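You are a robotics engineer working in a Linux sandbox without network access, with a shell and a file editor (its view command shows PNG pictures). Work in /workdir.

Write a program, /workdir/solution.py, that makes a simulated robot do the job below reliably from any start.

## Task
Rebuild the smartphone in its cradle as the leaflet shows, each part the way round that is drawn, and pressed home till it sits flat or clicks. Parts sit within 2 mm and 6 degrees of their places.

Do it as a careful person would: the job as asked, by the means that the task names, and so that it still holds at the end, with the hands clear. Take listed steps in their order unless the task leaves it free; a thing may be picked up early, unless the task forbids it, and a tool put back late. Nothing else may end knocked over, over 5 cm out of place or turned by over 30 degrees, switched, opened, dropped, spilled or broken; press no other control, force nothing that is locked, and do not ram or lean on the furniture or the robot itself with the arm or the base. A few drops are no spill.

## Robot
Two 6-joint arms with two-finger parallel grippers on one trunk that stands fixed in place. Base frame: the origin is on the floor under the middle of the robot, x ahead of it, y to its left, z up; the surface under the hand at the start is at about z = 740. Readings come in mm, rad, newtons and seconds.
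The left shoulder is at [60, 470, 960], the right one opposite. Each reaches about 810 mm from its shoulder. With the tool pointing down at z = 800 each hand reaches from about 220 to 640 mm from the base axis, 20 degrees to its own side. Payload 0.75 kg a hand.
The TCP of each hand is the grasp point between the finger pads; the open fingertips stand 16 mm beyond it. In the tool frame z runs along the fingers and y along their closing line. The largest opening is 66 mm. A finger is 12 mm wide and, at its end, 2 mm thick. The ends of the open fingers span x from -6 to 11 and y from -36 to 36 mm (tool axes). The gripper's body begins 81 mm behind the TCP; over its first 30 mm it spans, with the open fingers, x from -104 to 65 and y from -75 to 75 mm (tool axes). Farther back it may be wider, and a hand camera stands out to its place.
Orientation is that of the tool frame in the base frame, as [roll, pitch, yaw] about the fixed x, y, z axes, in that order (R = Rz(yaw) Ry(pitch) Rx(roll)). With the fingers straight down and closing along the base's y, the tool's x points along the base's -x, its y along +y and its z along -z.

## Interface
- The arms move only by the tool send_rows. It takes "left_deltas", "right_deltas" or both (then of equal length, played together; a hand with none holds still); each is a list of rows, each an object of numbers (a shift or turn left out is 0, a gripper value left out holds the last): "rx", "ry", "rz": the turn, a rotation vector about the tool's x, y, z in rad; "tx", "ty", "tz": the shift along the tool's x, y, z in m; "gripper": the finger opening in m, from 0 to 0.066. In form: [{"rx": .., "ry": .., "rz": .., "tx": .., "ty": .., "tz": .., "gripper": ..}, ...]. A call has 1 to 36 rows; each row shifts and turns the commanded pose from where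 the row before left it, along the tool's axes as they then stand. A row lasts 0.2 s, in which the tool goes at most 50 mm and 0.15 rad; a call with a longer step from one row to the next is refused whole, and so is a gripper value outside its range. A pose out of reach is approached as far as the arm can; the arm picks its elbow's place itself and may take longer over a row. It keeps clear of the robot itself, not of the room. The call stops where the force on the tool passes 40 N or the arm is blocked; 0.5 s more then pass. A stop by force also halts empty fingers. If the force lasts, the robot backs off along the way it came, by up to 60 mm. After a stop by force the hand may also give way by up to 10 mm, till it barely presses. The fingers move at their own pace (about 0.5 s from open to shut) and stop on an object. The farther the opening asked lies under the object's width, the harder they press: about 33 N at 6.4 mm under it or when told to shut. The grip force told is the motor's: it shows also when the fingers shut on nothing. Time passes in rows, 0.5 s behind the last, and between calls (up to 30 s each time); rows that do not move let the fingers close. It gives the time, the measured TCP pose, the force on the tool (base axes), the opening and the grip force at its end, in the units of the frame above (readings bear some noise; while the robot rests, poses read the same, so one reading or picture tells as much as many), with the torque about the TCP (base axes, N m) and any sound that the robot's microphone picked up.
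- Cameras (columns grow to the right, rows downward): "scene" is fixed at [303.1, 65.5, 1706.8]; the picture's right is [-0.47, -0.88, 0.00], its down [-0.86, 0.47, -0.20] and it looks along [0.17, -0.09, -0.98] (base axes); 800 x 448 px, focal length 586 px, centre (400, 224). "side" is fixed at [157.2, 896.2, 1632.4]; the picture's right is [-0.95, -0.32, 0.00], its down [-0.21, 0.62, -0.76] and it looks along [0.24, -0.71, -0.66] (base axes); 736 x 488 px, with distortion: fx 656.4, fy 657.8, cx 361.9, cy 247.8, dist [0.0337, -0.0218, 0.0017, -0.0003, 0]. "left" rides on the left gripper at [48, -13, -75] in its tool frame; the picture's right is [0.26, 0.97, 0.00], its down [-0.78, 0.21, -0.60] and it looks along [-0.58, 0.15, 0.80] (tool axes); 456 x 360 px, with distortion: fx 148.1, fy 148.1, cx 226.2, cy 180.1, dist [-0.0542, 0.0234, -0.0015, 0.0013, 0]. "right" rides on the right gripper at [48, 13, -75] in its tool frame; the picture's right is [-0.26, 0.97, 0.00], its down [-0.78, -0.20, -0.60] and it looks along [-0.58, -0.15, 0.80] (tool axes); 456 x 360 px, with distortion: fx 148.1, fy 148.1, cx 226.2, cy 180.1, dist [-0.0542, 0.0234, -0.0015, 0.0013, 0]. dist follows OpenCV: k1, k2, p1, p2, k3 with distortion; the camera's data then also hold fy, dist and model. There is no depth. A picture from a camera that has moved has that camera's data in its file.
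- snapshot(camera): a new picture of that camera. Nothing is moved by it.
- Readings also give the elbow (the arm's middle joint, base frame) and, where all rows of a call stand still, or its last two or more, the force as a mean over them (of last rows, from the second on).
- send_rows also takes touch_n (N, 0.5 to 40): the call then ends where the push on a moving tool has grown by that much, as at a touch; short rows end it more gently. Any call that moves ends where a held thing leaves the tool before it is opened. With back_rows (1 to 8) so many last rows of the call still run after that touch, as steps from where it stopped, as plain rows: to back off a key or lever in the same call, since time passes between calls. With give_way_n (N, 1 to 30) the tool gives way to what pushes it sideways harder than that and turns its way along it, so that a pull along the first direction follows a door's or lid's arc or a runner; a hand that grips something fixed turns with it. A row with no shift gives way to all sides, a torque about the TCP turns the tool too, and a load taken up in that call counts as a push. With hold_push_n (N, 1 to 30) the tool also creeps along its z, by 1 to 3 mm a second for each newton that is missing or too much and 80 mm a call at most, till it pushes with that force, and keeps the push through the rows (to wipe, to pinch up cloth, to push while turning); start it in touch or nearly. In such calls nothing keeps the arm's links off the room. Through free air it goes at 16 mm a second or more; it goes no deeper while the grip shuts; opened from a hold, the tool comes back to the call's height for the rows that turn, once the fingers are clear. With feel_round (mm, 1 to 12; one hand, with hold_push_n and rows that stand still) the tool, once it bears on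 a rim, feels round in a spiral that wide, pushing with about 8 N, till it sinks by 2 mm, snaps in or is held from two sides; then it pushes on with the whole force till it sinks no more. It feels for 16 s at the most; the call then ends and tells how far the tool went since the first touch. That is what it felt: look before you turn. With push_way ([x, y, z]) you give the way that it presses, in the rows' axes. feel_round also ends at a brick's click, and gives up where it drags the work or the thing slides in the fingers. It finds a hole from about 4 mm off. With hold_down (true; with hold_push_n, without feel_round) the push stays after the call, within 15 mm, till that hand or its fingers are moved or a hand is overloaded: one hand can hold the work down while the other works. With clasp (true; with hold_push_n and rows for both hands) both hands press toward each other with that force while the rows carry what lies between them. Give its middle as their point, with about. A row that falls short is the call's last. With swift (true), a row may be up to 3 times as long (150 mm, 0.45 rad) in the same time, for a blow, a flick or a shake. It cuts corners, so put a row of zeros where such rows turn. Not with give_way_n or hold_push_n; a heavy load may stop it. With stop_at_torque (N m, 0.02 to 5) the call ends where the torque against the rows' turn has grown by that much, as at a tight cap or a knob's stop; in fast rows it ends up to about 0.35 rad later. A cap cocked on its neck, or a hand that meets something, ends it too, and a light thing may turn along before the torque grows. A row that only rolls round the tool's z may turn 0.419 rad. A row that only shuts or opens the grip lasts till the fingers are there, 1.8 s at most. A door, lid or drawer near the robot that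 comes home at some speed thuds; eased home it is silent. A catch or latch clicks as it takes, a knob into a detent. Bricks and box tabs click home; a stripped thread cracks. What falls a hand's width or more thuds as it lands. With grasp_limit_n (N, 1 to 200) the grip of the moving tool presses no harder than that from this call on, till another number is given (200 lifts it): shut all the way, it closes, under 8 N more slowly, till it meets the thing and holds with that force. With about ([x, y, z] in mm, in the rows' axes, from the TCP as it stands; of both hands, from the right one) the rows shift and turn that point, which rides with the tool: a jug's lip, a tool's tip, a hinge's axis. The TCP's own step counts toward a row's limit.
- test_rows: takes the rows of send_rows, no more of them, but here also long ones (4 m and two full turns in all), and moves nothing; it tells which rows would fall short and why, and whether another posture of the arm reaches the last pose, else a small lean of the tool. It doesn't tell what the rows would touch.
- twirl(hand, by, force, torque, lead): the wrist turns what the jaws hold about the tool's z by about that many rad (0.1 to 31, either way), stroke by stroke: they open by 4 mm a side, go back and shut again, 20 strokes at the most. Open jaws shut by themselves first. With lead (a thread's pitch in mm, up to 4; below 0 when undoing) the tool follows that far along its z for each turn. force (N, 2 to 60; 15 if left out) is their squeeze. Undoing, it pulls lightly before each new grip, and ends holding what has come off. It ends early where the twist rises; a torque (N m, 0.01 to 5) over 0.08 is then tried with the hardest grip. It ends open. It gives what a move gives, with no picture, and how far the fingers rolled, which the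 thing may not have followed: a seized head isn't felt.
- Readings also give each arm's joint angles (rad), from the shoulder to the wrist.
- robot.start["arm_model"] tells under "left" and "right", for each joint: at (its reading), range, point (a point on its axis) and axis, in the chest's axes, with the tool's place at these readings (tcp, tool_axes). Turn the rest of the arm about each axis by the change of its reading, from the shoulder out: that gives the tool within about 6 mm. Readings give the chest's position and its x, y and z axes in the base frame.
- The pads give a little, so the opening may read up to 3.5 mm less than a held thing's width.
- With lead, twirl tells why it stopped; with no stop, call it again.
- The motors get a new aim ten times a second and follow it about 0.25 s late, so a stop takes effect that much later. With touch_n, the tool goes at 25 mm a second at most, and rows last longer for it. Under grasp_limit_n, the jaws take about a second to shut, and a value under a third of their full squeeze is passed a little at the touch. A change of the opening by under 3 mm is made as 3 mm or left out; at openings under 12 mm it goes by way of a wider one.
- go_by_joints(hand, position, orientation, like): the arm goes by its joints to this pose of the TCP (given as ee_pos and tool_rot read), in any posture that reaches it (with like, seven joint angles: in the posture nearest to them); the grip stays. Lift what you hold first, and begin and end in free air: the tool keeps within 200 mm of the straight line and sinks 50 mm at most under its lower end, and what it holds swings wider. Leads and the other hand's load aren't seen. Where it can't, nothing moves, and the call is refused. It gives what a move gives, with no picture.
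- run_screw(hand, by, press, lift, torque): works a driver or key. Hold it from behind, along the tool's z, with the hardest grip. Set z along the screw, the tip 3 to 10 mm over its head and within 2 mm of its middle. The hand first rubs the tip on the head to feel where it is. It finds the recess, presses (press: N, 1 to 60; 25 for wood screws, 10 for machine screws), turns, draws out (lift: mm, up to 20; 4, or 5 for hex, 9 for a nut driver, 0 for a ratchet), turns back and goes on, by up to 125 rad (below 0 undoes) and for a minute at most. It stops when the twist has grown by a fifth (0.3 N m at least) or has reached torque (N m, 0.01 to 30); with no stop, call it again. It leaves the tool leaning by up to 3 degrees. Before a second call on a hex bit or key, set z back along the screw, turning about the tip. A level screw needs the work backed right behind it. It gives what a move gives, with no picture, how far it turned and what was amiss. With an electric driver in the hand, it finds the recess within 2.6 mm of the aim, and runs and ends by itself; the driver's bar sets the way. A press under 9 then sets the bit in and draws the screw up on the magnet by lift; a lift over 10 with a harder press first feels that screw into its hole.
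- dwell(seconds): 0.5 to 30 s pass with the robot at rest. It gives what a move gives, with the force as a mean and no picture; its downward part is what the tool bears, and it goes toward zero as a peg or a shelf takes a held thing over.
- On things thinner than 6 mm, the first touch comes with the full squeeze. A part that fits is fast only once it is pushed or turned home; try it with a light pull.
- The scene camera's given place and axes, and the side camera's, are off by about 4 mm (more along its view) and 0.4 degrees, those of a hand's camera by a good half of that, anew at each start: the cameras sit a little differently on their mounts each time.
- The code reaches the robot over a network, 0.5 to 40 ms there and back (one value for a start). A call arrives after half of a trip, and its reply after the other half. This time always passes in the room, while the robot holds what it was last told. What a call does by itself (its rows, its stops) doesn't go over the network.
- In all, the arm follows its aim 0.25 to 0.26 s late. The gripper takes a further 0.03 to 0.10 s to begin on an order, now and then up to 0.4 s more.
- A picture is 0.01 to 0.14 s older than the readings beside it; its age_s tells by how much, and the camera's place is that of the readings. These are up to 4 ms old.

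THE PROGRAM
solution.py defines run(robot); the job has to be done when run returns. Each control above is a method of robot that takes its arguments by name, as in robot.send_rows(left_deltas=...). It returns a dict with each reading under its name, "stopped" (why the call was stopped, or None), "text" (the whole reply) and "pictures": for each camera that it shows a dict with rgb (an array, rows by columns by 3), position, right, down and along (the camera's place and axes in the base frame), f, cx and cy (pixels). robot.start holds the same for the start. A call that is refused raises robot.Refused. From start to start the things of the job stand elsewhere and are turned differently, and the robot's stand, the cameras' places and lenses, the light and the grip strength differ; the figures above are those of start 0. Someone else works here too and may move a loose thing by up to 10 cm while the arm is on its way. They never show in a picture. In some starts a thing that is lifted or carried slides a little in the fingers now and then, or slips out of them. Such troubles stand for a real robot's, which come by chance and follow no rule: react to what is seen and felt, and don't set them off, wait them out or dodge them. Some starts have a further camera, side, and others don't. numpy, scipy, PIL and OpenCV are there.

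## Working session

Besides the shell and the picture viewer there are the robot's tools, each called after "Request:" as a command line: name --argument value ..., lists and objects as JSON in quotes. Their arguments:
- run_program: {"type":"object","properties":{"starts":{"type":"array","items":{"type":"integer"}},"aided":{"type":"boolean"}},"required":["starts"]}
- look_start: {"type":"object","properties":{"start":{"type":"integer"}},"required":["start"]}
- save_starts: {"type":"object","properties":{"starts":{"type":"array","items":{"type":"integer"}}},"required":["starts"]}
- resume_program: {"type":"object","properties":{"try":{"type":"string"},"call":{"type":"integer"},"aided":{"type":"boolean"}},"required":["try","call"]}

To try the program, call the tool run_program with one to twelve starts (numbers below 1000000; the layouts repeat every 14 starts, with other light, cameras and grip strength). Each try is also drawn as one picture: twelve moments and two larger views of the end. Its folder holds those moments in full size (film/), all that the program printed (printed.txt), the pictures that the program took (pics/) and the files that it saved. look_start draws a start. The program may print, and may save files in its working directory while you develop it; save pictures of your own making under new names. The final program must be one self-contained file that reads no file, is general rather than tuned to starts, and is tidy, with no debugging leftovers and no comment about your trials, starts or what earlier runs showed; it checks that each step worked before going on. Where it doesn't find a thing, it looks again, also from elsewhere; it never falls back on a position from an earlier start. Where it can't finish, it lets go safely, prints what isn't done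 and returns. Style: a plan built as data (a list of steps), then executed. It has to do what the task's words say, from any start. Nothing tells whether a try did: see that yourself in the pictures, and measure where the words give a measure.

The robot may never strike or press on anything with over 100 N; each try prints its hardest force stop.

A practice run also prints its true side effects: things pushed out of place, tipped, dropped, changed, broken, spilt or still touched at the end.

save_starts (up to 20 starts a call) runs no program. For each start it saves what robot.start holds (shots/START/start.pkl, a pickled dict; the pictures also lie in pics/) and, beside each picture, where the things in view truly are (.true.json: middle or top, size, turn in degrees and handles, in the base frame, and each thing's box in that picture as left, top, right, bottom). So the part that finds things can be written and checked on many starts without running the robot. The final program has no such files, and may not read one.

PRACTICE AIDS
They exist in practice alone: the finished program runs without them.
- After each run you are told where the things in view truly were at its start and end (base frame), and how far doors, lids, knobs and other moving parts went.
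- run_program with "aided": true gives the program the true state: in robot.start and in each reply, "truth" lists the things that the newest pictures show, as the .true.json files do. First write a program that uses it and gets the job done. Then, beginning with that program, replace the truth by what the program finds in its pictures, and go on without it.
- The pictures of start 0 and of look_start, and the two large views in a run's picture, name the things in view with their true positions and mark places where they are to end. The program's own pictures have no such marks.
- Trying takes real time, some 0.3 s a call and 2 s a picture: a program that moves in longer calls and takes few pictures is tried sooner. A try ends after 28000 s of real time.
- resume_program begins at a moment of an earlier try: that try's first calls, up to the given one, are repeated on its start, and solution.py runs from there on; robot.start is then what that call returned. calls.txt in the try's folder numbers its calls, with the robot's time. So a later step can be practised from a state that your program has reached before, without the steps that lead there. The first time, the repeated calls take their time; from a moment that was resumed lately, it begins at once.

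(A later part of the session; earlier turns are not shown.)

```bash
cd /workdir && cat src/d_arm.py
```

```text
# ------------------------------------------------------------------------------------------------ belief

class Belief:
    """A Kalman filter over the arms' joint offsets and the poses of things, each relative to its parent."""

    def __init__(self):
        self.local, self.parent, self.slot, self.readings = {}, {}, {}, {}
        self.cov = np.zeros((0, 0))

    def put(self, name, parent, value, sigma):
        if name not in self.slot:
            self.slot[name] = slice(len(self.cov), len(self.cov) + 6)
            self.cov = np.pad(self.cov, (0, 6))
        self.local[name], self.parent[name] = value, parent
        self.cov[self.slot[name]] = self.cov[:, self.slot[name]] = 0
        self.loosen(name, sigma)

    def loosen(self, name, sigma):
        self.cov[self.slot[name], self.slot[name]] += np.diag(np.square(sigma))

    def fade(self, name, keep, sigma):
        self.local[name] = twist(keep * untwist(self.local[name]))
        self.cov[self.slot[name]] *= keep
        self.cov[:, self.slot[name]] *= keep
        self.loosen(name, sigma * np.sqrt(1 - keep ** 2))

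    def locate(self, name, seen_from=None):
        """A pose, and how it changes with the state, in its own axes."""
        T, J = np.eye(4), np.zeros((6, len(self.cov)))
        if name is not None:
            local, own = self.local[name], np.eye(6)
            if name in self.readings:
                remainder, angles = self.readings[name]
                local, own = forward(angles + self.local[name])
                local = remainder @ local
            T, J = self.locate(self.parent[name])
            T, J = T @ local, adjoint(inv(local)) @ J
            J[:, self.slot[name]] += own
        if seen_from is not None:
            origin, K = self.locate(seen_from)
            T = inv(origin) @ T
            J = J - adjoint(inv(T)) @ K
        return T, J

    def pose(self, name, seen_from=None):
        return self.locate(name, seen_from)[0]

    def hand_over(self, name, parent, sigma):
        T, J = self.locate(name, parent)
        self.cov[self.slot[name]] = J @ self.cov
        self.cov[:, self.slot[name]] = self.cov @ J.T
        self.local[name], self.parent[name] = T, parent
        self.loosen(name, sigma)

    def learn(self, J, prior, shift, information):
        """Takes in that the quantity J, expected within the covariance prior, is best estimated as shift."""
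        gain = self.cov @ J.T @ np.linalg.inv(prior)
        step = gain @ shift
        self.cov -= gain @ (prior - np.linalg.inv(np.linalg.inv(prior) + information)) @ gain.T
        self.cov = (self.cov + self.cov.T) / 2
        for name, slot in self.slot.items():
            self.local[name] = self.local[name] + step[slot] if name in self.readings else self.local[name] @ twist(step[slot])

    def family(self, name, without=()):
        children = [child for child, parent in self.parent.items() if parent == name and child not in without]
        return [name] + [member for child in children for member in self.family(child, without)]


# ------------------------------------------------------------------------------------------------ arms

SIDE = {'left': 1, 'right': -1}
SHOULDER = {hand: np.array([60., 470. * side, 960.]) for hand, side in SIDE.items()}
LINKS = [(0, 0, 0), (0, 0, 0), (59.55, 0, 300), (300, 0, 0), (0, 0, 0), (0, 0, 0)]
AXES = np.eye(3)[[2, 1, 1, 0, 1, 0]]
WRIST_TO_TOOL = pose_of([[0, 0, 1], [0, 1, 0], [-1, 0, 0]], (199.7, 0, 0))
JOINT_STOPS = np.array([(-3.05, -1.8, .25, -3.05, -1.8, -3.04), (3.05, 1.215, 3.1, 3.05, 2.19, 3.04)])
WORKING_RANGE = np.array([(-2.5, -1.5, .5, -2.2, .2, -2.9), (2.5, 1.175, 2.7, 2.2, 2.05, 2.9)])
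STAND_FRONT, STAND_TOP, WRIST_RADIUS = 212., 828., 52.
FRICTION = np.array([7, 16, 11, 4, 4, 5]) * 1e-3
STIFFNESS = np.array([75, 200, 170, 23, 28, 10]) * 1e3
LEVERS = spread(1, 1, 200, 200)
WOBBLE = spread(.5, .5, .005, .005)
TIP = np.array([3.5, 0, 16.6])
HAND_OUTLINE = np.array([(x, side * y, z) for x, y, z in ((-104, 35, -96), (65, 40, -81), (0, 75, -81), (3.5, 36, 16.6))
                         for side in (-1, 1)])
HAND_BACK = np.array(list(product([65], range(-45, 46, 9), (-70, -81, -92))))


def forward(angles):
    """The tool's pose from the shoulder at these joint angles, and its Jacobian in the tool's own axes."""
    T, points, axes = np.eye(4), [], []
    for angle, axis, link in zip(angles - (0, 0, np.pi / 2, 0, 0, 0), AXES, LINKS):
        T = T @ pose_of(turn(axis * angle), link)
        points.append(T[:3, 3])
        axes.append(T[:3, :3] @ axis)
    T = T @ WRIST_TO_TOOL
    return T, np.hstack([np.cross(axes, T[:3, 3] - points) @ T[:3, :3], axes @ T[:3, :3]]).T


def backward(T):
    """Joint angles (elbow up, wrist bent down) for a tool pose; out of reach, the elbow comes out too straight."""
    wrist = T @ inv(WRIST_TO_TOOL)
    x, y, z = wrist[:3, 3]
    upper, fore, crook = np.hypot(*LINKS[2][::2]), LINKS[3][0], np.arctan2(*LINKS[2][::2])
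    bend = np.arccos(np.clip((x * x + y * y + z * z - upper ** 2 - fore ** 2) / (2 * upper * fore), -1, 1))
    waist = np.arctan2(y, x)
    shoulder = np.arctan2(np.hypot(x, y), z) - np.arctan2(fore * np.sin(bend), upper + fore * np.cos(bend)) - crook
    R = (turn([0, 0, waist]) @ turn([0, shoulder + bend + crook - np.pi / 2, 0])).T @ wrist[:3, :3]
    return np.array([waist, shoulder, bend + crook,
                     np.arctan2(R[1, 0], -R[2, 0]), np.arccos(np.clip(R[0, 0], -1, 1)), np.arctan2(R[0, 1], R[0, 2])])


def tip_jacobian(angles):
    tool, J = forward(angles)
    return tool[:3, :3] @ (adjoint(pose_of(None, -TIP)) @ J)[:3]


def leaning(heading, lean, height=0.):
    """The tool's pose when the fingers point toward heading, lean from the plumb line and end at this height."""
    R = turn([0, 0, heading]) @ turn([0, -lean, 0]) @ np.diag([1., -1, -1])
    point = TIP - (5 * np.clip(lean / .4, -1, 1), 0, 0)
    lowest = min(R[2] @ (TIP + (x, 0, 0) - point) for x in (-6, 6))
    return pose_of(R, (0, 0, height - lowest) - R @ point)


def row_between(A, B):
    step = untwist(inv(A) @ B) * (1e-3, 1e-3, 1e-3, 1, 1, 1)
    return dict(zip(('tx', 'ty', 'tz', 'rx', 'ry', 'rz'), map(float, step)))


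class Dropped(Exception):
    pass


class Arm:
    """Leads one soft arm by the aims of its joints, allowing for their friction and for the sag it has met."""

    def __init__(self, robot, belief, hand):
        self.robot, self.belief, self.hand = robot, belief, hand
        self.base, self.joints, self.tool, self.camera = (f'{hand} {what}' for what in ('base', 'joints', 'tool', 'camera'))
        self.sag, self.read, self.blur, self.heard, self.holding = spread(0, 3, 0, 0), None, .7, Counter(), 0.
        belief.put(self.base, None, pose_of(None, SHOULDER[hand]), spread(5, .5, .0005, .001))
        belief.put(self.joints, self.base, np.zeros(6), [.012, .008, .008, .05, .05, .05])
        belief.put(self.tool, self.joints, np.eye(4), WOBBLE)
        self.take(robot.start)
        self.aim = self.angles
        mount = inv(self.read) @ Picture(robot.start['pictures'][hand]).pose
        belief.put(self.camera, self.tool, mount, spread(2.2, 2.2, .006, .006))

    def take(self, reply):
        """Takes in the readings of a reply."""
        def told(what):
            return np.array(reply[f'{self.hand}_{what}'], float)

        read = pose_of(Rotation.from_euler('xyz', told('tool_rot')).as_matrix(), told('ee_pos'))
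        if self.read is not None:
            moved = untwist(inv(self.read) @ read) * LEVERS
            self.belief.fade(self.tool, np.exp(-np.linalg.norm(moved) / 200), WOBBLE)
        mirror = np.array([-1, 1, 1, -1, 1, -1]) if self.hand == 'left' else 1
        self.read, self.angles, self.opening = read, told('joint angles')[[0, 1, 3, 4, 5, 6]] * mirror, float(told('grip_width'))
        self.belief.readings[self.joints] = pose_of(None, -SHOULDER[self.hand]) @ read @ inv(forward(self.angles)[0]), self.angles
        self.heard.update({sound: str(reply.get('heard')).count(sound) for sound in ('snap', 'click', 'pop')})
        self.force, self.time, self.reply = told('wrist_force'), reply['time_s'], {k: v for k, v in reply.items() if k not in ('pictures', 'truth', 'arm_model')}  #D
        news = [l for l in reply['text'].split('\n') if l and not l.startswith(('left_', 'right_', 'time_s', 'chest', 'truth')) and 'joints allow' not in l and 'stops so far' not in l]  #D
        if news and reply is not self.robot.start: note('NEWS', self.time, news)  #D

    def pose(self):
        return self.belief.pose(self.tool)

    def tip(self):
        return apply(self.pose(), TIP)

    def angles_for(self, T):
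        """The joint readings at which the tool truly has this pose."""
        local = self.belief.local
        return backward(inv(local[self.base]) @ T @ inv(local[self.tool])) - local[self.joints]

    def pose_at(self, angles):
        local = self.belief.local
        return local[self.base] @ forward(angles + local[self.joints])[0] @ local[self.tool]

    def reaches(self, T, spare=0.):
        wrist = (T @ inv(WRIST_TO_TOOL))[:3, 3] - WRIST_RADIUS
        angles, (x, _, z) = self.angles_for(T), np.vstack([apply(T, HAND_OUTLINE), wrist]).T
        in_range = (angles > WORKING_RANGE[0] + spare) & (angles < WORKING_RANGE[1] - spare)
        return bool(in_range.all() and np.all((x > STAND_FRONT) | (z > STAND_TOP)))

    def works_at(self, T, spare=0.):
        """Tells whether the hand can come down onto a pose from above."""
        return self.reaches(T, spare) and self.reaches(raised(T, 40), spare)

    def call(self, rows, **options):
        reply = self.robot.send_rows(**{self.hand + '_deltas': rows}, **options)
        self.take(reply)
        ran = not reply['stopped'] and 'out of reach' not in reply['text']
        if not ran:
            self.aim = self.angles
        if self.holding and ('left the tool' in reply['text'] or self.opening < self.holding - 2.5):
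            self.holding = 0.
            raise Dropped
        return ran

    def send(self, aims, opening=None, rest=1, pace=1., **options):
        """Leads the joints' aim through these angles; tells whether all of it ran."""
        legs = []
        for aim in np.clip(aims, *JOINT_STOPS):
            start, count, excess = legs[-1][1] if legs else self.aim, 1, 1
            while excess >= 1:
                count = int(np.ceil(count * excess))
                stops = [start + (aim - start) * i / count for i in range(count + 1)]
                poses = [forward(angles)[0] for angles in stops]
                steps = np.array([untwist(inv(A) @ B) for A, B in zip(poses, poses[1:])]).reshape(-1, 2, 3)
                excess = (np.linalg.norm(steps, axis=2) / (48, .145)).max() / pace
            legs += zip(map(row_between, poses, poses[1:]), stops[1:])
        if opening is not None:
            legs[0][0]['gripper'] = float(np.clip(opening / 1000, 0, .066))
        legs += [({}, legs[-1][1])] * rest
        for first in range(0, len(legs), 36):
            rows, stops = zip(*legs[first:first + 36])
            self.aim = stops[-1]
            if not self.call(list(rows), **options):
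                return False
        return True

    def through(self, path):
        """The aims that lead the joints through these angles against their weight and friction."""
        def against_sag(angles):
            T, J = forward(angles)
            J = np.vstack([T[:3, :3] @ J[:3], T[:3, :3] @ J[3:]]) * LEVERS[:, None]
            return np.linalg.solve(J.T @ J + 100 * np.eye(6), J.T @ (self.sag * LEVERS))

        return [now + against_sag(now) + FRICTION * np.clip((now - before) / .004, -1, 1)
                for before, now in zip([self.angles] + path, path)]

    def bracing(self, force):
        """What the aims must lie ahead of the joints for the fingertips to push with this force."""
        return np.dot(force, tip_jacobian(self.angles)) / STIFFNESS

    def lead(self, T, force):
        """Leads the tool a short way to a pose while the fingertips push with a force."""
        step = self.angles_for(T) - self.angles
        self.send([aim + self.bracing(force) for aim in self.through([self.angles + step * share for share in (.3, .7, 1)])], rest=2)

    def open(self, to, rest=1):
        """Moves the fingers in small steps; at their own pace they would flick light parts away."""
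        self.holding, to = 0., np.clip(to, 0, 66)
        stops = np.linspace(self.opening, to, max(int(abs(to - self.opening) / 3.1), 1) + 1)[1:]
        self.call([{'gripper': float(min(opening / 1000, .066))} for opening in stops] + [{}] * rest)

    def lift_off(self):
        """An aim at which the shoulder alone raises the hand a little; where all joints set off at once, it dips first."""
        aim = self.aim.copy()
        aim[1] = self.through([self.angles - (0, .005, 0, 0, 0, 0)])[0][1]
        return aim

    def rise(self, by, **options):
        T = self.pose()
        self.send([self.lift_off()] + self.through([self.angles_for(raised(T, by * share)) for share in (.4, 1)]), **options)

    def way_to(self, T, ceiling, load=()):
        """Joint angles that lead up, over and down to a pose, with the hand and its load above a height in between."""
        outline = np.vstack([HAND_OUTLINE, *load])

        def lifted(pose):
            return self.angles_for(raised(pose, max(ceiling - apply(pose, outline)[:, 2].min(), 0)))

        first, last = lifted(self.pose()), lifted(T)
        count = int(np.abs(last - first).max() / .27) + 1
        return [lifted(self.pose_at(first + (last - first) * i / count)) for i in range(count + 1)]

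    def run_in(self, T, rise=8., way=(), learn=1., **options):
        """Comes down onto a pose with every joint turning its set way, so that friction holds each back alike each time.

        Returns by how much the fingertips missed it."""
        goal = self.angles_for(T)
        J, wrist = tip_jacobian(goal), np.array([.016 * np.sign(goal[3]), .016, .012])
        run = np.r_[np.linalg.solve(J[:, :3], (0, 0, -rise) - J[:, 3:] @ wrist), wrist]
        ran = self.send([self.lift_off()] + self.through([*way] + [goal - share * run for share in (1, .7, .35, 0)]), **options)
        miss = apply(T, TIP) - self.tip()
        if ran and self.reaches(T, -.03):
            share = learn if len(way) or np.linalg.norm(miss) < 3.5 else learn / 2
            (A, _), (B, _) = forward(self.angles), forward(goal)
            error = np.r_[B[:3, 3] - A[:3, 3], untwist(B @ inv(A))[3:]]
            self.sag = np.clip(self.sag + share * error, -15 / LEVERS, 15 / LEVERS)
        note(f'   run t={self.time} miss', miss, T[:3, :3] @ untwist(inv(self.pose()) @ T)[3:] * 1e3, 'F', self.force, 'sag', (self.sag * (1, 1, 1, 1e3, 1e3, 1e3)).round(), 'q', self.angles, level=2)  #D
        return miss

    def settle(self, T, aside, height, rise=8., tries=10):
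        """Runs in till the fingertips are within these distances of a pose, allowing a little more each time.

        Where they stop just short time after time, they rest on something, which will do for the height."""
        short = 0
        for i in range(tries):
            miss = self.run_in(T, rise, learn=.4 if i else .7) / (1 + .08 * i)
            short = short + 1 if -2 < miss[2] < -height else 0
            if np.hypot(*miss[:2]) < aside and (abs(miss[2]) < height or short > 2):
                return True
        return False
```

```bash
cd /workdir && grep -n "" runs/074_start73/printed.txt | sed -n 55,175p | cut -c1-230
```

```text
(no output)
```

```bash
cd /workdir && ls runs/074_start73 | head -50; wc runs/074_start73/*.txt; cat tmp/s.sh
```

```text
calls.txt
ck_10.pkl
ck_1038.pkl
ck_1071.pkl
ck_108.pkl
ck_1084.pkl
ck_1101.pkl
ck_1159.pkl
ck_1165.pkl
ck_1187.pkl
ck_1190.pkl
ck_1213.pkl
ck_1246.pkl
ck_127.pkl
ck_1270.pkl
ck_1343.pkl
ck_1403.pkl
ck_145.pkl
ck_1460.pkl
ck_1522.pkl
ck_1561.pkl
ck_1579.pkl
ck_158.pkl
ck_1592.pkl
ck_1598.pkl
ck_1614.pkl
ck_1642.pkl
ck_1653.pkl
ck_1676.pkl
ck_1693.pkl
ck_170.pkl
ck_206.pkl
ck_221.pkl
ck_236.pkl
ck_242.pkl
ck_25.pkl
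ck_254.pkl
ck_276.pkl
ck_292.pkl
ck_314.pkl
ck_327.pkl
ck_345.pkl
ck_363.pkl
ck_369.pkl
ck_380.pkl
ck_402.pkl
ck_413.pkl
ck_43.pkl
ck_430.pkl
ck_446.pkl
  1694   6776  38583 runs/074_start73/calls.txt
     2      8     45 runs/074_start73/printed.txt
  3126  54307 294697 runs/074_start73/trace.txt
  4822  61091 333325 total
python3 tmp/sum.py $(ls runs | grep "^$1_") | grep -v '^[a-z ]*: \([lr][-0-9/]*> \)\?[lr][-0-9/t]* \(D[-0-9.]*\|H[0-9/.]*\) ([0-9.,-]*)\( P[0-9]*+ ([0-9.,-]*)\)\? @[0-9]*$'
```

```bash
cd /workdir && grep -n "LEG battery" runs/074_start73/trace.txt | head -30; awk 'NR>0' runs/074_start73/trace.txt | grep -v "run t=\|^ *see\|^ *match" | sed -n 1,5p | cut -c1-200
```

```text
1235:LEG battery left cost 0.0 heading 0 lean 28 tilt [0. 0.]
1561:LEG battery left cost 0.5 heading 0 lean 28 tilt [0. 0.]
1654:LEG battery left cost 1.0 heading 0 lean 28 tilt [0. 0.]
1792:LEG battery left cost 1.5 heading 0 lean 28 tilt [0. 0.]
1888:LEG battery left cost 2.0 heading 0 lean 28 tilt [0. 0.]
1978:LEG battery left cost 2.5 heading 0 lean 28 tilt [0. 0.]
2058:LEG battery left cost 3.0 heading 0 lean 28 tilt [0. 0.]
2098:LEG battery left cost 3.0 heading 0 lean 28 tilt [0. 0.]
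2194:LEG battery left cost 3.5 heading 0 lean 28 tilt [0. 0.]
2244:LEG battery left cost 4.0 heading 0 lean 28 tilt [0. 0.]
2297:LEG battery left cost 4.5 heading 0 lean 28 tilt [0. 0.]
2397:LEG battery left cost 5.0 heading 0 lean 28 tilt [0. 0.]
2507:LEG battery left cost 5.5 heading 0 lean 28 tilt [0. 0.]
2607:LEG battery left cost 6.0 heading 0 lean 28 tilt [0. 0.]
2699:LEG battery left cost 6.5 heading 0 lean 28 tilt [0. 0.]
2789:LEG battery left cost 7.0 heading 0 lean 28 tilt [0. 0.]
  picture 0 t=14.3
     rough 1.631 [542.2  42. ] 0.0
     rough 0.611 [540.    59.61] 12.0
     rough 0.606 [540.   24.4] -12.0
     rough 0.418 [559.8  39.8] 0.0
```

```bash
cd /workdir && cat src/z_debug.py; cat tmp/crop.py
```

```text
# ---- development harness
import traceback, io
LOG, PANELS, VERBOSE, TRACE = [], [], 1, open('trace.txt', 'w') if os.path.basename(os.getcwd()) not in ('workdir', 'src') else io.StringIO()
def note(*a, level=1):
    print(*a, file=TRACE, flush=True)
    if level <= VERBOSE: print(*a)
def log_picture(sight, arm, taken):
    b = sight.belief
    LOG.append(dict(tag=str(arm.time), cam=arm.hand, pic=taken, read=arm.reply, opening=arm.opening, blur=arm.blur, parents=dict(b.parent),
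                    poses={n: b.pose(n, arm.camera) for n in b.local}, world=b.pose(arm.camera)))
    note(f'  picture {len(LOG) - 1} t={arm.time}', level=2)
def panel(tpl, scale):
    if tpl.empty: return np.zeros((20, 60, 3), np.uint8)
    B = np.linalg.inv(RGB_TO_YCC).T; h, w = tpl.size
    x, y = np.meshgrid(tpl.low[0] + tpl.pitch * np.arange(w), tpl.low[1] + tpl.pitch * np.arange(h))
    raw = tpl.picture.sample(np.c_[x.ravel(), y.ravel(), np.ones(h * w)] * 100, 1)[0].reshape(h, w, 3) @ B
    mod = tpl.palette[tpl.label] @ B; mod[tpl.at] = tpl.model @ B
    return np.hstack([cv2.resize(np.clip(a, 0, 255).astype(np.uint8)[::-1, ::-1, ::-1], None, fx=scale, fy=scale, interpolation=cv2.INTER_CUBIC) for a in (raw, mod)])
def log_match(arm, name, tpl, finding, likeness, support):
    import dbg
    J, prior, shift, information = finding
    note(f'   see {arm.hand[0]} {name:15s} like {likeness:.2f} sup {support:.2f} shift', shift[:3], (shift[3:] * 1e3).round(), 'chi %.1f' % np.sqrt(shift @ np.linalg.solve(prior, shift)), 'blur %.2f' % arm.blur,
         level=1 if likeness < .6 or support < .35 else 2)
    if name in PARTS and (max(tpl.size) < 130 or name in ('back cover',) or likeness < .6) or likeness < .6:
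        PANELS.append(dbg.label(panel(tpl, 1 if max(tpl.size) > 130 else 2), f'{len(LOG) - 1} {name[:6]} {likeness:.2f} {support:.2f}'))
class Counted:
    def __init__(self, robot, count=0): self._robot, self.count, self.start, self.Refused, self.truth = robot, count, robot.start, robot.Refused, None
    def __getattr__(self, name):
        def call(**k):
            self.count += 1
            r = getattr(self._robot, name)(**k)
            if r.get('truth'): self.truth = r['truth']
            return r
        return call
def checkpoint(job, tag):
    robot = job.robot
    state = dict(belief=vars(job.belief), arms=[{k: v for k, v in vars(a).items() if k not in ('robot', 'belief')} for a in job.arms],
                 job={k: v for k, v in vars(job).items() if k not in ('robot', 'belief', 'arms', 'sight')}, count=robot.count)
    pickle.dump(state, open(f'ck_{robot.count}.pkl', 'wb'))
    told = ''
    for t in robot.truth or []:
        if t['name'].replace('flat ', '').startswith(tag.partition(' ')[2]): told = f"truth {t['centre']} yaw {t['yaw']} tilt {t['tilt']} {t['foot_top_z']}"
    note('CK', robot.count, tag, 't=%.0f' % max(a.time for a in job.arms), told, level=1 if tag.startswith(('held', 'placed')) else 0)
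    if tag == STOP: raise KeyboardInterrupt
def restore(robot, path):
    state = pickle.load(open(path, 'rb'))
    job = Job.__new__(Job); job.robot = Counted(robot, state['count']); job.belief = Belief(); vars(job.belief).update(state['belief']); vars(job).update(state['job'])
    job.arms = []
    for d in state['arms']:
        a = Arm.__new__(Arm); vars(a).update(d, robot=job.robot, belief=job.belief); job.arms.append(a)
    job.sight = Sight(job.robot, job.belief)
    return job
def experiment(job):
    for job.step in range(getattr(job, 'step', 0), len(PLAN)):
        action, *names = PLAN[job.step]
        if action is Job.survey and 'module mat' in job.belief.local: continue
        action(job, *names)
        if action is Job.survey:
            for n in ('cradle', *MATS, 'back cover'): note(n, untwist(job.belief.pose(n)) * (1, 1, 1, 57.3, 57.3, 57.3), level=1)
            checkpoint(job, 'survey')
    job.withdraw()
    note('FINISHED', level=-1)
RESUME = STOP = None
def run(robot):
    import dbg
    t0 = time.process_time()
    job = restore(robot, RESUME) if RESUME else Job(Counted(robot))
    try: experiment(job)
    except KeyboardInterrupt: pass
    except Exception: note(traceback.format_exc()[-700:], level=-1)
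    finally:
        pickle.dump(LOG, open('log.pkl', 'wb'))
        for i in range(0, len(PANELS), 40): cv2.imwrite(f'fits{i // 40}.png', dbg.sheet(PANELS[i:i + 40]))
        note('END calls', job.robot.count, 'pictures', len(LOG), 'cpu %.0f' % (time.process_time() - t0), level=-1)
import sys; sys.path.insert(0,'/workdir/dev')
from offline import *
import dbg
# crop.py RUN name half scale i j k
L=pickle.load(open(f'/workdir/runs/{sys.argv[1]}/log.pkl','rb')); n=sys.argv[2]; h=int(sys.argv[3]); k=float(sys.argv[4]); ims=[]
for i in map(int,sys.argv[5:]):
    l=L[i]; p=l['poses'][n][:3,3]; u,v=(p[:2]/p[2]*l['pic']['f']+(l['pic']['cx'],l['pic']['cy'])).astype(int)
    im=cv2.copyMakeBorder(np.ascontiguousarray(l['pic']['rgb'][...,::-1]),h,h,h,h,cv2.BORDER_CONSTANT)[v:v+2*h,u:u+2*h]
    ims.append(dbg.label(cv2.resize(im,None,fx=k,fy=k,interpolation=cv2.INTER_CUBIC),f"{i} {l['cam'][0]} {l['tag']}"))
cv2.imwrite('/workdir/tmp/v.png',dbg.sheet(ims,1300))
```

```bash
cd /workdir && sed -n 1200,1900p runs/074_start73/trace.txt | grep -v "run t=\|see l cradle\|see l screen\|see l wide mat\|  picture" | cut -c1-200 | head -190
```

```text
   see l main board      like 0.89 sup 0.71 shift [ 0.04 -0.08 -0.4 ] [ 2.  8. -7.] chi 1.1 blur 0.72
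   OFFSET main board [  0.85  -2.25   8.37 -33.99 -72.93  -1.63]
   push [ 2.01  1.94 -0.65] [-34. -80.   1.]
   push [-0.21 -0.52 -0.69] [-39. -76.  -6.]
   push [-0.79 -0.5  -0.88] [-22. -73. -10.]
   see l main board      like 0.90 sup 0.71 shift [ 0.82 -0.07  0.22] [ 8. 44. -7.] chi 2.0 blur 0.73
   OFFSET main board [ -0.45  -0.34   0.63 -15.46 -28.92 -20.38]
  DRAWN main board True corner [ 0.1   0.1  -0.12] [-15. -29. -20.] worst [-0.93  0.62]
   room 10
   see l main board      like 0.96 sup 0.84 shift [ 0.24 -0.3   0.22] [ 10.  23. -18.] chi 0.6 blur 0.73
   see l main board      like 0.96 sup 0.85 shift [ 0.12 -0.11 -0.27] [-13. -21.  -1.] chi 1.1 blur 0.72
   see l main board      like 0.97 sup 0.85 shift [-0.24 -0.16  0.23] [2. 6. 1.] chi 2.4 blur 0.76
  INSPECT main board 3 [  0.19  -0.41   0.17  -2.21   7.49 -17.69] misfit [0.66 0.32]
CK 599 placed main board t=1041 truth [572.0, 45.0, 764.0] yaw -90.0 tilt 0 [762.0, 766.0]
CK 599 done main board t=1041 truth [572.0, 45.0, 764.0] yaw -90.0 tilt 0 [762.0, 766.0]
LEG battery left cost 0.0 heading 0 lean 28 tilt [0. 0.]
   see l back cover      like 0.93 sup 0.68 shift [-0.03  0.03  0.09] [ 0. -0.  0.] chi 0.4 blur 0.75
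   ends battery [1.38 0.4  2.23]
   see l battery         like 0.95 sup 0.80 shift [-0.12  0.37  0.05] [-3. -1.  0.] chi 1.1 blur 0.79
   OFFSET battery [-109.19  230.06   -8.77   -1.73    0.25  176.4 ]
   see l battery         like 0.95 sup 0.83 shift [ 0.11 -0.1   0.51] [-0. -2.  1.] chi 2.6 blur 0.73
   OFFSET battery [-109.16  230.04   -8.61   -2.91   -2.42  177.44]
   at [ 0.04 -0.58 -0.1 ] opening 66
   shut [0.25 0.85 0.46] width 52.1 of 53
CK 611 held battery t=1060 truth [417.0, 274.0, 780.0] yaw -79.0 tilt 0 [777.0, 783.0]
   see l battery         like 0.94 sup 0.77 shift [-0.33  0.13 -2.61] [14. -5.  2.] chi 2.9 blur 0.72
   OFFSET battery [ -0.53  -0.83  12.01  -0.77 -32.72   5.73]
   see l battery         like 0.91 sup 0.73 shift [ 0.07  0.05 -0.4 ] [ -1. -20.   2.] chi 1.2 blur 0.73
   OFFSET battery [  1.95   0.92  10.85 -36.22 -51.31   6.98]
   push [ 1.68  1.38 -0.22] [-34. -36.   0.]
   push [-0.34 -0.62 -1.27] [-33. -27.   4.]
   push [-0.6  -0.83 -1.15] [ -3. -17.   7.]
   see l battery         like 0.87 sup 0.73 shift [ 0.06 -0.04  0.37] [-3.  1. -7.] chi 1.2 blur 0.73
   OFFSET battery [ -0.2    0.41  -0.11  -2.89 -12.23  -1.85]
  DRAWN battery True corner [-0.15 -0.46 -0.53] [ -3. -12.  -2.] worst [-0.46 -0.12]
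   room 10
   see l battery         like 0.90 sup 0.74 shift [-0.25  0.23  0.21] [ 7.  7. -4.] chi 0.4 blur 0.70
   see l battery         like 0.97 sup 0.85 shift [0.04 0.13 0.29] [-0. -1.  0.] chi 1.6 blur 0.68
   see l battery         like 0.97 sup 0.83 shift [ 0.1  -0.11 -0.19] [-4. -0. -1.] chi 1.5 blur 0.72
  INSPECT battery 3 [-0.21  0.28  0.34  3.05  5.22 -4.33] misfit [0.4  0.56]
CK 632 placed battery t=1091 truth [528.0, 46.0, 765.0] yaw -90.0 tilt 0 [762.0, 767.0]
CK 632 done battery t=1091 truth [528.0, 46.0, 765.0] yaw -90.0 tilt 0 [762.0, 767.0]
   see l vibration unit  like 0.95 sup 0.82 shift [-0.29 -0.27 -0.46] [13. 14.  9.] chi 0.6 blur 0.69
   see l loudspeaker     like 0.94 sup 0.74 shift [-0.41 -0.21 -0.14] [-14.  13. -31.] chi 0.7 blur 0.68
   see l vibration unit  like 0.97 sup 0.85 shift [ 0.08 -0.19 -0.14] [-33. -11.   5.] chi 0.7 blur 0.67
   see l loudspeaker     like 0.96 sup 0.81 shift [-0.12  0.17  0.08] [27. 20. 12.] chi 1.0 blur 0.67
   see l vibration unit  like 0.97 sup 0.86 shift [-0.03 -0.02 -0.14] [-3.  2.  2.] chi 0.6 blur 0.70
   see l loudspeaker     like 0.96 sup 0.77 shift [ 0.03  0.04 -0.14] [ 4.  5. -0.] chi 0.7 blur 0.69
  INSPECT vibration unit 3 [ -0.2   -0.54  -0.73 -22.71   4.88  16.28] misfit [ 0.67 -0.56]
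  INSPECT loudspeaker 3 [ -0.51  -0.04  -0.24  17.7   35.75 -19.13] misfit [0.73 0.28]
CK 638 done vibration unit t=1100 truth [488.0, 24.0, 765.0] yaw -90.0 tilt 0 [762.0, 767.0]
CK 638 done loudspeaker t=1100 truth [488.0, 61.0, 765.0] yaw -90.0 tilt 0 [762.0, 767.0]
LEG speaker cover right cost 3.7 heading 0 lean 36 tilt [0. 2.]
   see r module mat      like 0.91 sup 0.65 shift [-0.37 -0.15 -1.2 ] [17.  4.  2.] chi 4.6 blur 0.78
   ends speaker cover [1.75 2.45]
   see r speaker cover   like 0.98 sup 0.88 shift [0.19 0.28 0.16] [-0.  0.  5.] chi 1.0 blur 0.72
   OFFSET speaker cover [ -47.92 -283.92  -14.82    1.72    2.86 -117.54]
   see r module mat      like 0.88 sup 0.67 shift [-0.01 -0.25 -0.48] [3. 2. 0.] chi 2.1 blur 0.71
   see r speaker cover   like 0.96 sup 0.83 shift [0.1  0.07 0.2 ] [-0.  0. -1.] chi 1.3 blur 0.69
   OFFSET speaker cover [ -47.87 -283.84  -14.75    1.8     2.62 -118.14]
   at [-0.85  0.43  0.02] opening 66
   shut [-0.53  0.05  0.05] width 54.0 of 55
CK 653 held speaker cover t=1126 truth [439.0, -240.0, 783.0] yaw -97.0 tilt 3 [781.0, 786.0]
   see r cradle          like 0.95 sup 0.82 shift [0.55 0.85 0.21] [-14.   5.   2.] chi 4.2 blur 0.70
   see r screen frame    like 0.96 sup 0.82 shift [0.04 0.1  0.02] [3. 2. 0.] chi 2.2 blur 0.71
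   see r speaker cover   like 0.95 sup 0.67 shift [ 0.03 -0.12  1.03] [-12. -17.   4.] chi 1.4 blur 0.71
   OFFSET speaker cover [ -1.36  -4.53  17.01  26.58 -14.75  -3.16]
   see r cradle          like 0.95 sup 0.82 shift [-0.24 -0.3  -0.4 ] [-2.  1. -1.] chi 2.8 blur 0.74
   see r screen frame    like 0.95 sup 0.81 shift [-0.04  0.03 -0.06] [2. 1. 0.] chi 1.8 blur 0.73
   see r speaker cover   like 0.95 sup 0.64 shift [-0.05 -0.09  0.52] [-17.  -2.  -3.] chi 0.9 blur 0.72
   OFFSET speaker cover [ 1.76 -0.08 11.53 19.4  -4.05 -1.32]
  HOVER speaker cover 9 lift 0.0 [0.53 0.75 4.66] [34. -0. -6.]
   room 10
   see l speaker cover   like 0.89 sup 0.53 shift [0.21 1.38 0.07] [  1.  -3. -37.] chi 1.1 blur 0.75
   see l speaker cover   like 0.93 sup 0.70 shift [-0.03 -0.   -0.03] [-1.  2. -2.] chi 0.4 blur 0.81
   see l speaker cover   like 0.90 sup 0.67 shift [ 0.08  0.14 -0.09] [-10.  -6.  -5.] chi 1.4 blur 0.79
  INSPECT speaker cover 3 [  0.21   1.6   -0.09  -9.2   -6.05 -44.39] misfit [2.03 0.21]
CK 679 placed speaker cover t=1173 truth [488.0, 46.0, 770.0] yaw -91.0 tilt 0 [769.0, 770.0]
   push 7 [ 0.92  0.08 -0.67] F [-2.4  2.8  7.9] aim1 0.828 False
   push 12 [ 1.03  0.02 -0.23] F [ 0.7 -1.5 13.1] aim1 0.843 False
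NEWS 1186.9 ['heard: snap']
   push 17 [0.63 0.15 0.8 ] F [ 1.8 -1.6 17.3] aim1 0.858 True
  PRESSED speaker cover 17 True
   see l speaker cover   like 0.88 sup 0.46 shift [ 0.07  1.56 -0.1 ] [ -3.   8. -30.] chi 1.2 blur 0.77
   see l speaker cover   like 0.93 sup 0.69 shift [ 0.13 -0.36 -0.93] [  9. -33.  -0.] chi 1.7 blur 0.81
   see l speaker cover   like 0.88 sup 0.58 shift [ 0.1   0.12 -0.12] [-12.  -0.  -6.] chi 1.4 blur 0.79
  INSPECT speaker cover 3 [  0.2    1.45  -1.16  -4.53 -25.35 -37.51] misfit [ 1.81 -0.82]
CK 695 placed speaker cover t=1198 truth [488.0, 45.0, 768.0] yaw -91.0 tilt 0 [768.0, 769.0]
CK 695 done speaker cover t=1198 truth [488.0, 45.0, 768.0] yaw -91.0 tilt 0 [768.0, 769.0]
   see l main board      like 0.95 sup 0.81 shift [ 0.04 -0.13  0.06] [ 35.  39. -17.] chi 0.9 blur 0.77
   see l main board      like 0.96 sup 0.84 shift [ 0.15 -0.07 -0.22] [-34. -26.  -2.] chi 2.0 blur 0.74
   see l main board      like 0.96 sup 0.84 shift [-0.09 -0.09  0.25] [2. 1. 1.] chi 1.4 blur 0.75
  INSPECT main board 3 [  0.1   -0.22   0.02   2.6   13.86 -17.71] misfit [0.57 0.26]
CK 701 done main board t=1207 truth [572.0, 45.0, 764.0] yaw -90.0 tilt 0 [762.0, 766.0]
LEG board cover right cost 6.5 heading 0 lean 28 to [400.   0.   0.]
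   see r module mat      like 0.83 sup 0.56 shift [-0.2   0.92 -0.81] [-11.  -1.  -1.] chi 4.3 blur 0.73
   ends board cover [0.84 2.1 ]
   see r board cover     like 0.87 sup 0.59 shift [ 0.61 -0.76  0.17] [1. 0. 3.] chi 2.0 blur 0.68
   OFFSET board cover [-122.32 -193.96  -14.81    1.87    2.24 -130.88]
   see r module mat      like 0.81 sup 0.55 shift [-0.2   0.06 -0.01] [-5. -2. -3.] chi 2.6 blur 0.65
   see r board cover     like 0.90 sup 0.72 shift [-0.05 -0.22  0.28] [1. 1. 1.] chi 1.6 blur 0.65
   OFFSET board cover [-122.4  -194.18  -14.69    2.55    2.3  -129.55]
   at [ 0.07  0.62 -0.47] opening 66
   shut [ 0.17  0.21 -0.67] width 54.0 of 55
CK 714 held board cover t=1230 truth [450.0, -150.0, 782.0] yaw -97.0 tilt 1 [781.0, 784.0]
   see r cradle          like 0.86 sup 0.64 shift [ 0.02 -0.86  0.82] [-1. -2.  0.] chi 2.0 blur 0.68
   see r board cover     like 0.85 sup 0.69 shift [-0.26 -0.09 -0.03] [-4. 31.  2.] chi 0.7 blur 0.72
   OFFSET board cover [-171.86  -38.63  -12.06  -13.34   31.65   -8.12]
   room 10
LEG board cover left cost 0.5 heading 0 lean 36 tilt [0. 0.]
   ends board cover [1.62 2.49]
   see l board cover     like 0.96 sup 0.85 shift [-0.41  0.59  0.05] [ 0.  0. -5.] chi 0.4 blur 0.76
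   OFFSET board cover [-169.33  -35.68  -27.5     0.93    2.36  -15.64]
   see l board cover     like 0.95 sup 0.79 shift [-0.04 -0.   -0.12] [ 0.  0. -3.] chi 1.0 blur 0.78
   OFFSET board cover [-169.33  -35.69  -27.57    1.2     2.63  -18.37]
   at [-0.55  0.31 -0.14] opening 66
   shut [-1.07 -0.43  0.17] width 54.0 of 55
CK 733 held board cover t=1262 truth [402.0, 8.0, 766.0] yaw -90.0 tilt 0 [765.0, 767.0]
   see l board cover     like 0.84 sup 0.58 shift [ 0.06 -0.23  0.11] [ 7. 20.  0.] chi 0.6 blur 0.79
   OFFSET board cover [-4.03  0.35 18.48 -1.42 35.77 -1.32]
   see l board cover     like 0.88 sup 0.65 shift [ 0.32  0.41 -0.05] [ 17. -59.  -2.] chi 1.6 blur 0.78
   OFFSET board cover [  2.68  -0.24  11.48  15.74 -53.31   0.55]
  HOVER board cover 5 lift 0.0 [0.73 0.3  2.81] [-3.  5. -1.]
   room 10
   see l board cover     like 0.91 sup 0.69 shift [ 0.5  -0.06 -0.26] [-14.  -8.  -6.] chi 0.5 blur 0.76
   see l board cover     like 0.97 sup 0.76 shift [-0.03  0.12  0.89] [11.  5.  1.] chi 1.9 blur 0.72
   see l board cover     like 0.97 sup 0.83 shift [ 0.01 -0.08  0.3 ] [ 9. -1.  3.] chi 2.0 blur 0.72
  INSPECT board cover 3 [ 0.39  0.04  0.78  5.59 -5.35 -2.45] misfit [0.46 1.  ]
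CK 753 placed board cover t=1292 truth [572.0, 45.0, 770.0] yaw -89.0 tilt 0 [769.0, 770.0]
   push 7 [-0.66 -0.64  0.18] F [-0.4 -0.2  8.8] aim1 1.044 False
   push 12 [-0.24 -0.97  0.61] F [ 0.5  0.3 13.6] aim1 1.060 False
NEWS 1302.1 ['heard: snap']
   push 17 [ 0.04 -1.84  1.73] F [ 11.9 -10.3  18.2] aim1 1.076 True
  PRESSED board cover 17 True
   see l board cover     like 0.91 sup 0.70 shift [ 0.53  0.07 -1.05] [-26.  -9.  -9.] chi 1.2 blur 0.74
   see l board cover     like 0.97 sup 0.77 shift [-0.1   0.11  0.7 ] [26.  2.  4.] chi 1.6 blur 0.72
   see l board cover     like 0.96 sup 0.81 shift [0.06 0.04 0.06] [ 4. -1.  3.] chi 1.0 blur 0.72
  INSPECT board cover 3 [ 0.44  0.18 -0.34  4.04 -9.13 -2.84] misfit [ 0.52 -0.12]
CK 767 placed board cover t=1313 truth [572.0, 45.0, 768.0] yaw -89.0 tilt 0 [768.0, 769.0]
CK 767 done board cover t=1313 truth [572.0, 45.0, 768.0] yaw -89.0 tilt 0 [768.0, 769.0]
   see l battery         like 0.90 sup 0.63 shift [-0.62 -0.22  0.42] [-11.  20.  21.] chi 0.8 blur 0.74
   see l battery         like 0.96 sup 0.77 shift [ 0.05 -0.01  0.82] [ 2. 16. -0.] chi 2.7 blur 0.66
   see l battery         like 0.96 sup 0.75 shift [-0.01 -0.29  0.21] [-2.  1. -2.] chi 3.0 blur 0.70
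  INSPECT battery 3 [ -0.69  -0.37   1.29 -10.92  37.22  19.99] misfit [1.25 2.61]
LEG battery left cost 0.5 heading 0 lean 28 tilt [0. 0.]
   ends battery [ 0.29 -0.01  2.01]
   see l battery         like 0.90 sup 0.63 shift [-0.13 -0.07 -0.17] [ 1. -1.  2.] chi 2.0 blur 0.74
   OFFSET battery [ -0.73  -0.42   1.26 -10.39  37.18  21.03]
   see l battery         like 0.91 sup 0.70 shift [-0.01  0.04 -0.28] [-0. -1.  0.] chi 1.8 blur 0.73
   OFFSET battery [ -0.71  -0.42   1.14 -10.94  36.48  21.31]
   at [-0.21  0.58 -0.43] opening 66
   shut [-0.21  0.25 -0.44] width 52.1 of 53
CK 786 held battery t=1344 truth [527.0, 44.0, 790.0] yaw -87.0 tilt 2 [786.0, 794.0]
   see l battery         like 0.90 sup 0.73 shift [ 0.27  0.19 -0.25] [ -1. -35.   7.] chi 1.9 blur 0.74
   OFFSET battery [  2.06  -1.71  17.5  -33.63 -73.65   5.44]
   see l battery         like 0.94 sup 0.76 shift [-0.    0.   -0.08] [-8.  9.  2.] chi 0.7 blur 0.77
   OFFSET battery [  0.36  -0.18  11.12 -40.79 -25.31   5.72]
   push [ 0.23  2.25 -0.29] [-34. -24.  11.]
   push [-1.88  0.25 -0.28] [-36. -15.  15.]
   push [-3.5  -0.25  0.84] [-13.   4.  15.]
   see l battery         like 0.89 sup 0.70 shift [-0.12  0.01 -0.05] [ 8. 28.  0.] chi 1.7 blur 0.75
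   OFFSET battery [-2.2  -0.03  1.05 -3.24 41.19 14.24]
  DRAWN battery True corner [-2.55  0.43  2.13] [-3. 41. 14.] worst [-2.57  0.45]
   see l battery         like 0.92 sup 0.74 shift [ 0.08 -0.03  0.09] [ -7. -20.  -0.] chi 1.1 blur 0.76
   OFFSET battery [  0.73  -1.67  10.05 -31.14 -51.44  -1.46]
   push [-0.87  2.83 -0.65] [-37. -24.  14.]
   push [-1.73  1.45 -0.86] [-48. -22.  11.]
   push [-1.89  1.25 -0.47] [-37. -12.  24.]
   see l battery         like 0.91 sup 0.71 shift [-0.05  0.02 -0.21] [-2. 13.  0.] chi 0.9 blur 0.76
   OFFSET battery [ -1.4   -0.94   0.91 -42.62   3.23  24.32]
  DRAWN battery True corner [-2.04  1.65 -0.11] [-43.   3.  24.] worst [-2.04  1.64]
   see l battery         like 0.90 sup 0.72 shift [ 0.06 -0.07  0.16] [ 10. -16.   0.] chi 1.0 blur 0.75
   OFFSET battery [  2.42  -1.56  10.24 -26.66 -54.68   0.07]
   push [ 0.31  2.05 -0.69] [-35. -25.   8.]
   push [-1.83  1.5  -0.59] [-45. -24.   8.]
   push [-2.3   1.55 -0.12] [-33. -15.  18.]
   see l battery         like 0.91 sup 0.71 shift [-0.05  0.06 -0.19] [-7. 12.  0.] chi 0.9 blur 0.75
   OFFSET battery [ -1.51  -1.11   1.05 -46.46   0.62  18.25]
  DRAWN battery True corner [-1.99  1.65 -0.15] [-46.   1.  18.] worst [-1.99  1.65]
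SHIFTED battery
   see l battery         like 0.92 sup 0.82 shift [0.02 0.04 0.47] [10. -2.  2.] chi 0.8 blur 0.78
   OFFSET battery [-126.6   -37.17   -5.     17.47   -9.24   -7.18]
   room 10
LEG battery left cost 1.0 heading 0 lean 28 tilt [0. 0.]
   ends battery [1.34 0.17 2.23]
   see l battery         like 0.94 sup 0.81 shift [-0.16  0.3   0.21] [-1.  0. -0.] chi 0.6 blur 0.80
   OFFSET battery [-127.62  -38.98  -21.92   -1.49    3.01   -6.26]
   see l battery         like 0.95 sup 0.84 shift [ 0.05 -0.28  0.06] [-1. -2.  1.] chi 1.7 blur 0.78
   OFFSET battery [-127.65  -39.04  -21.83   -2.37    2.19   -6.2 ]
   at [ 0.27  0.52 -0.5 ] opening 66
```

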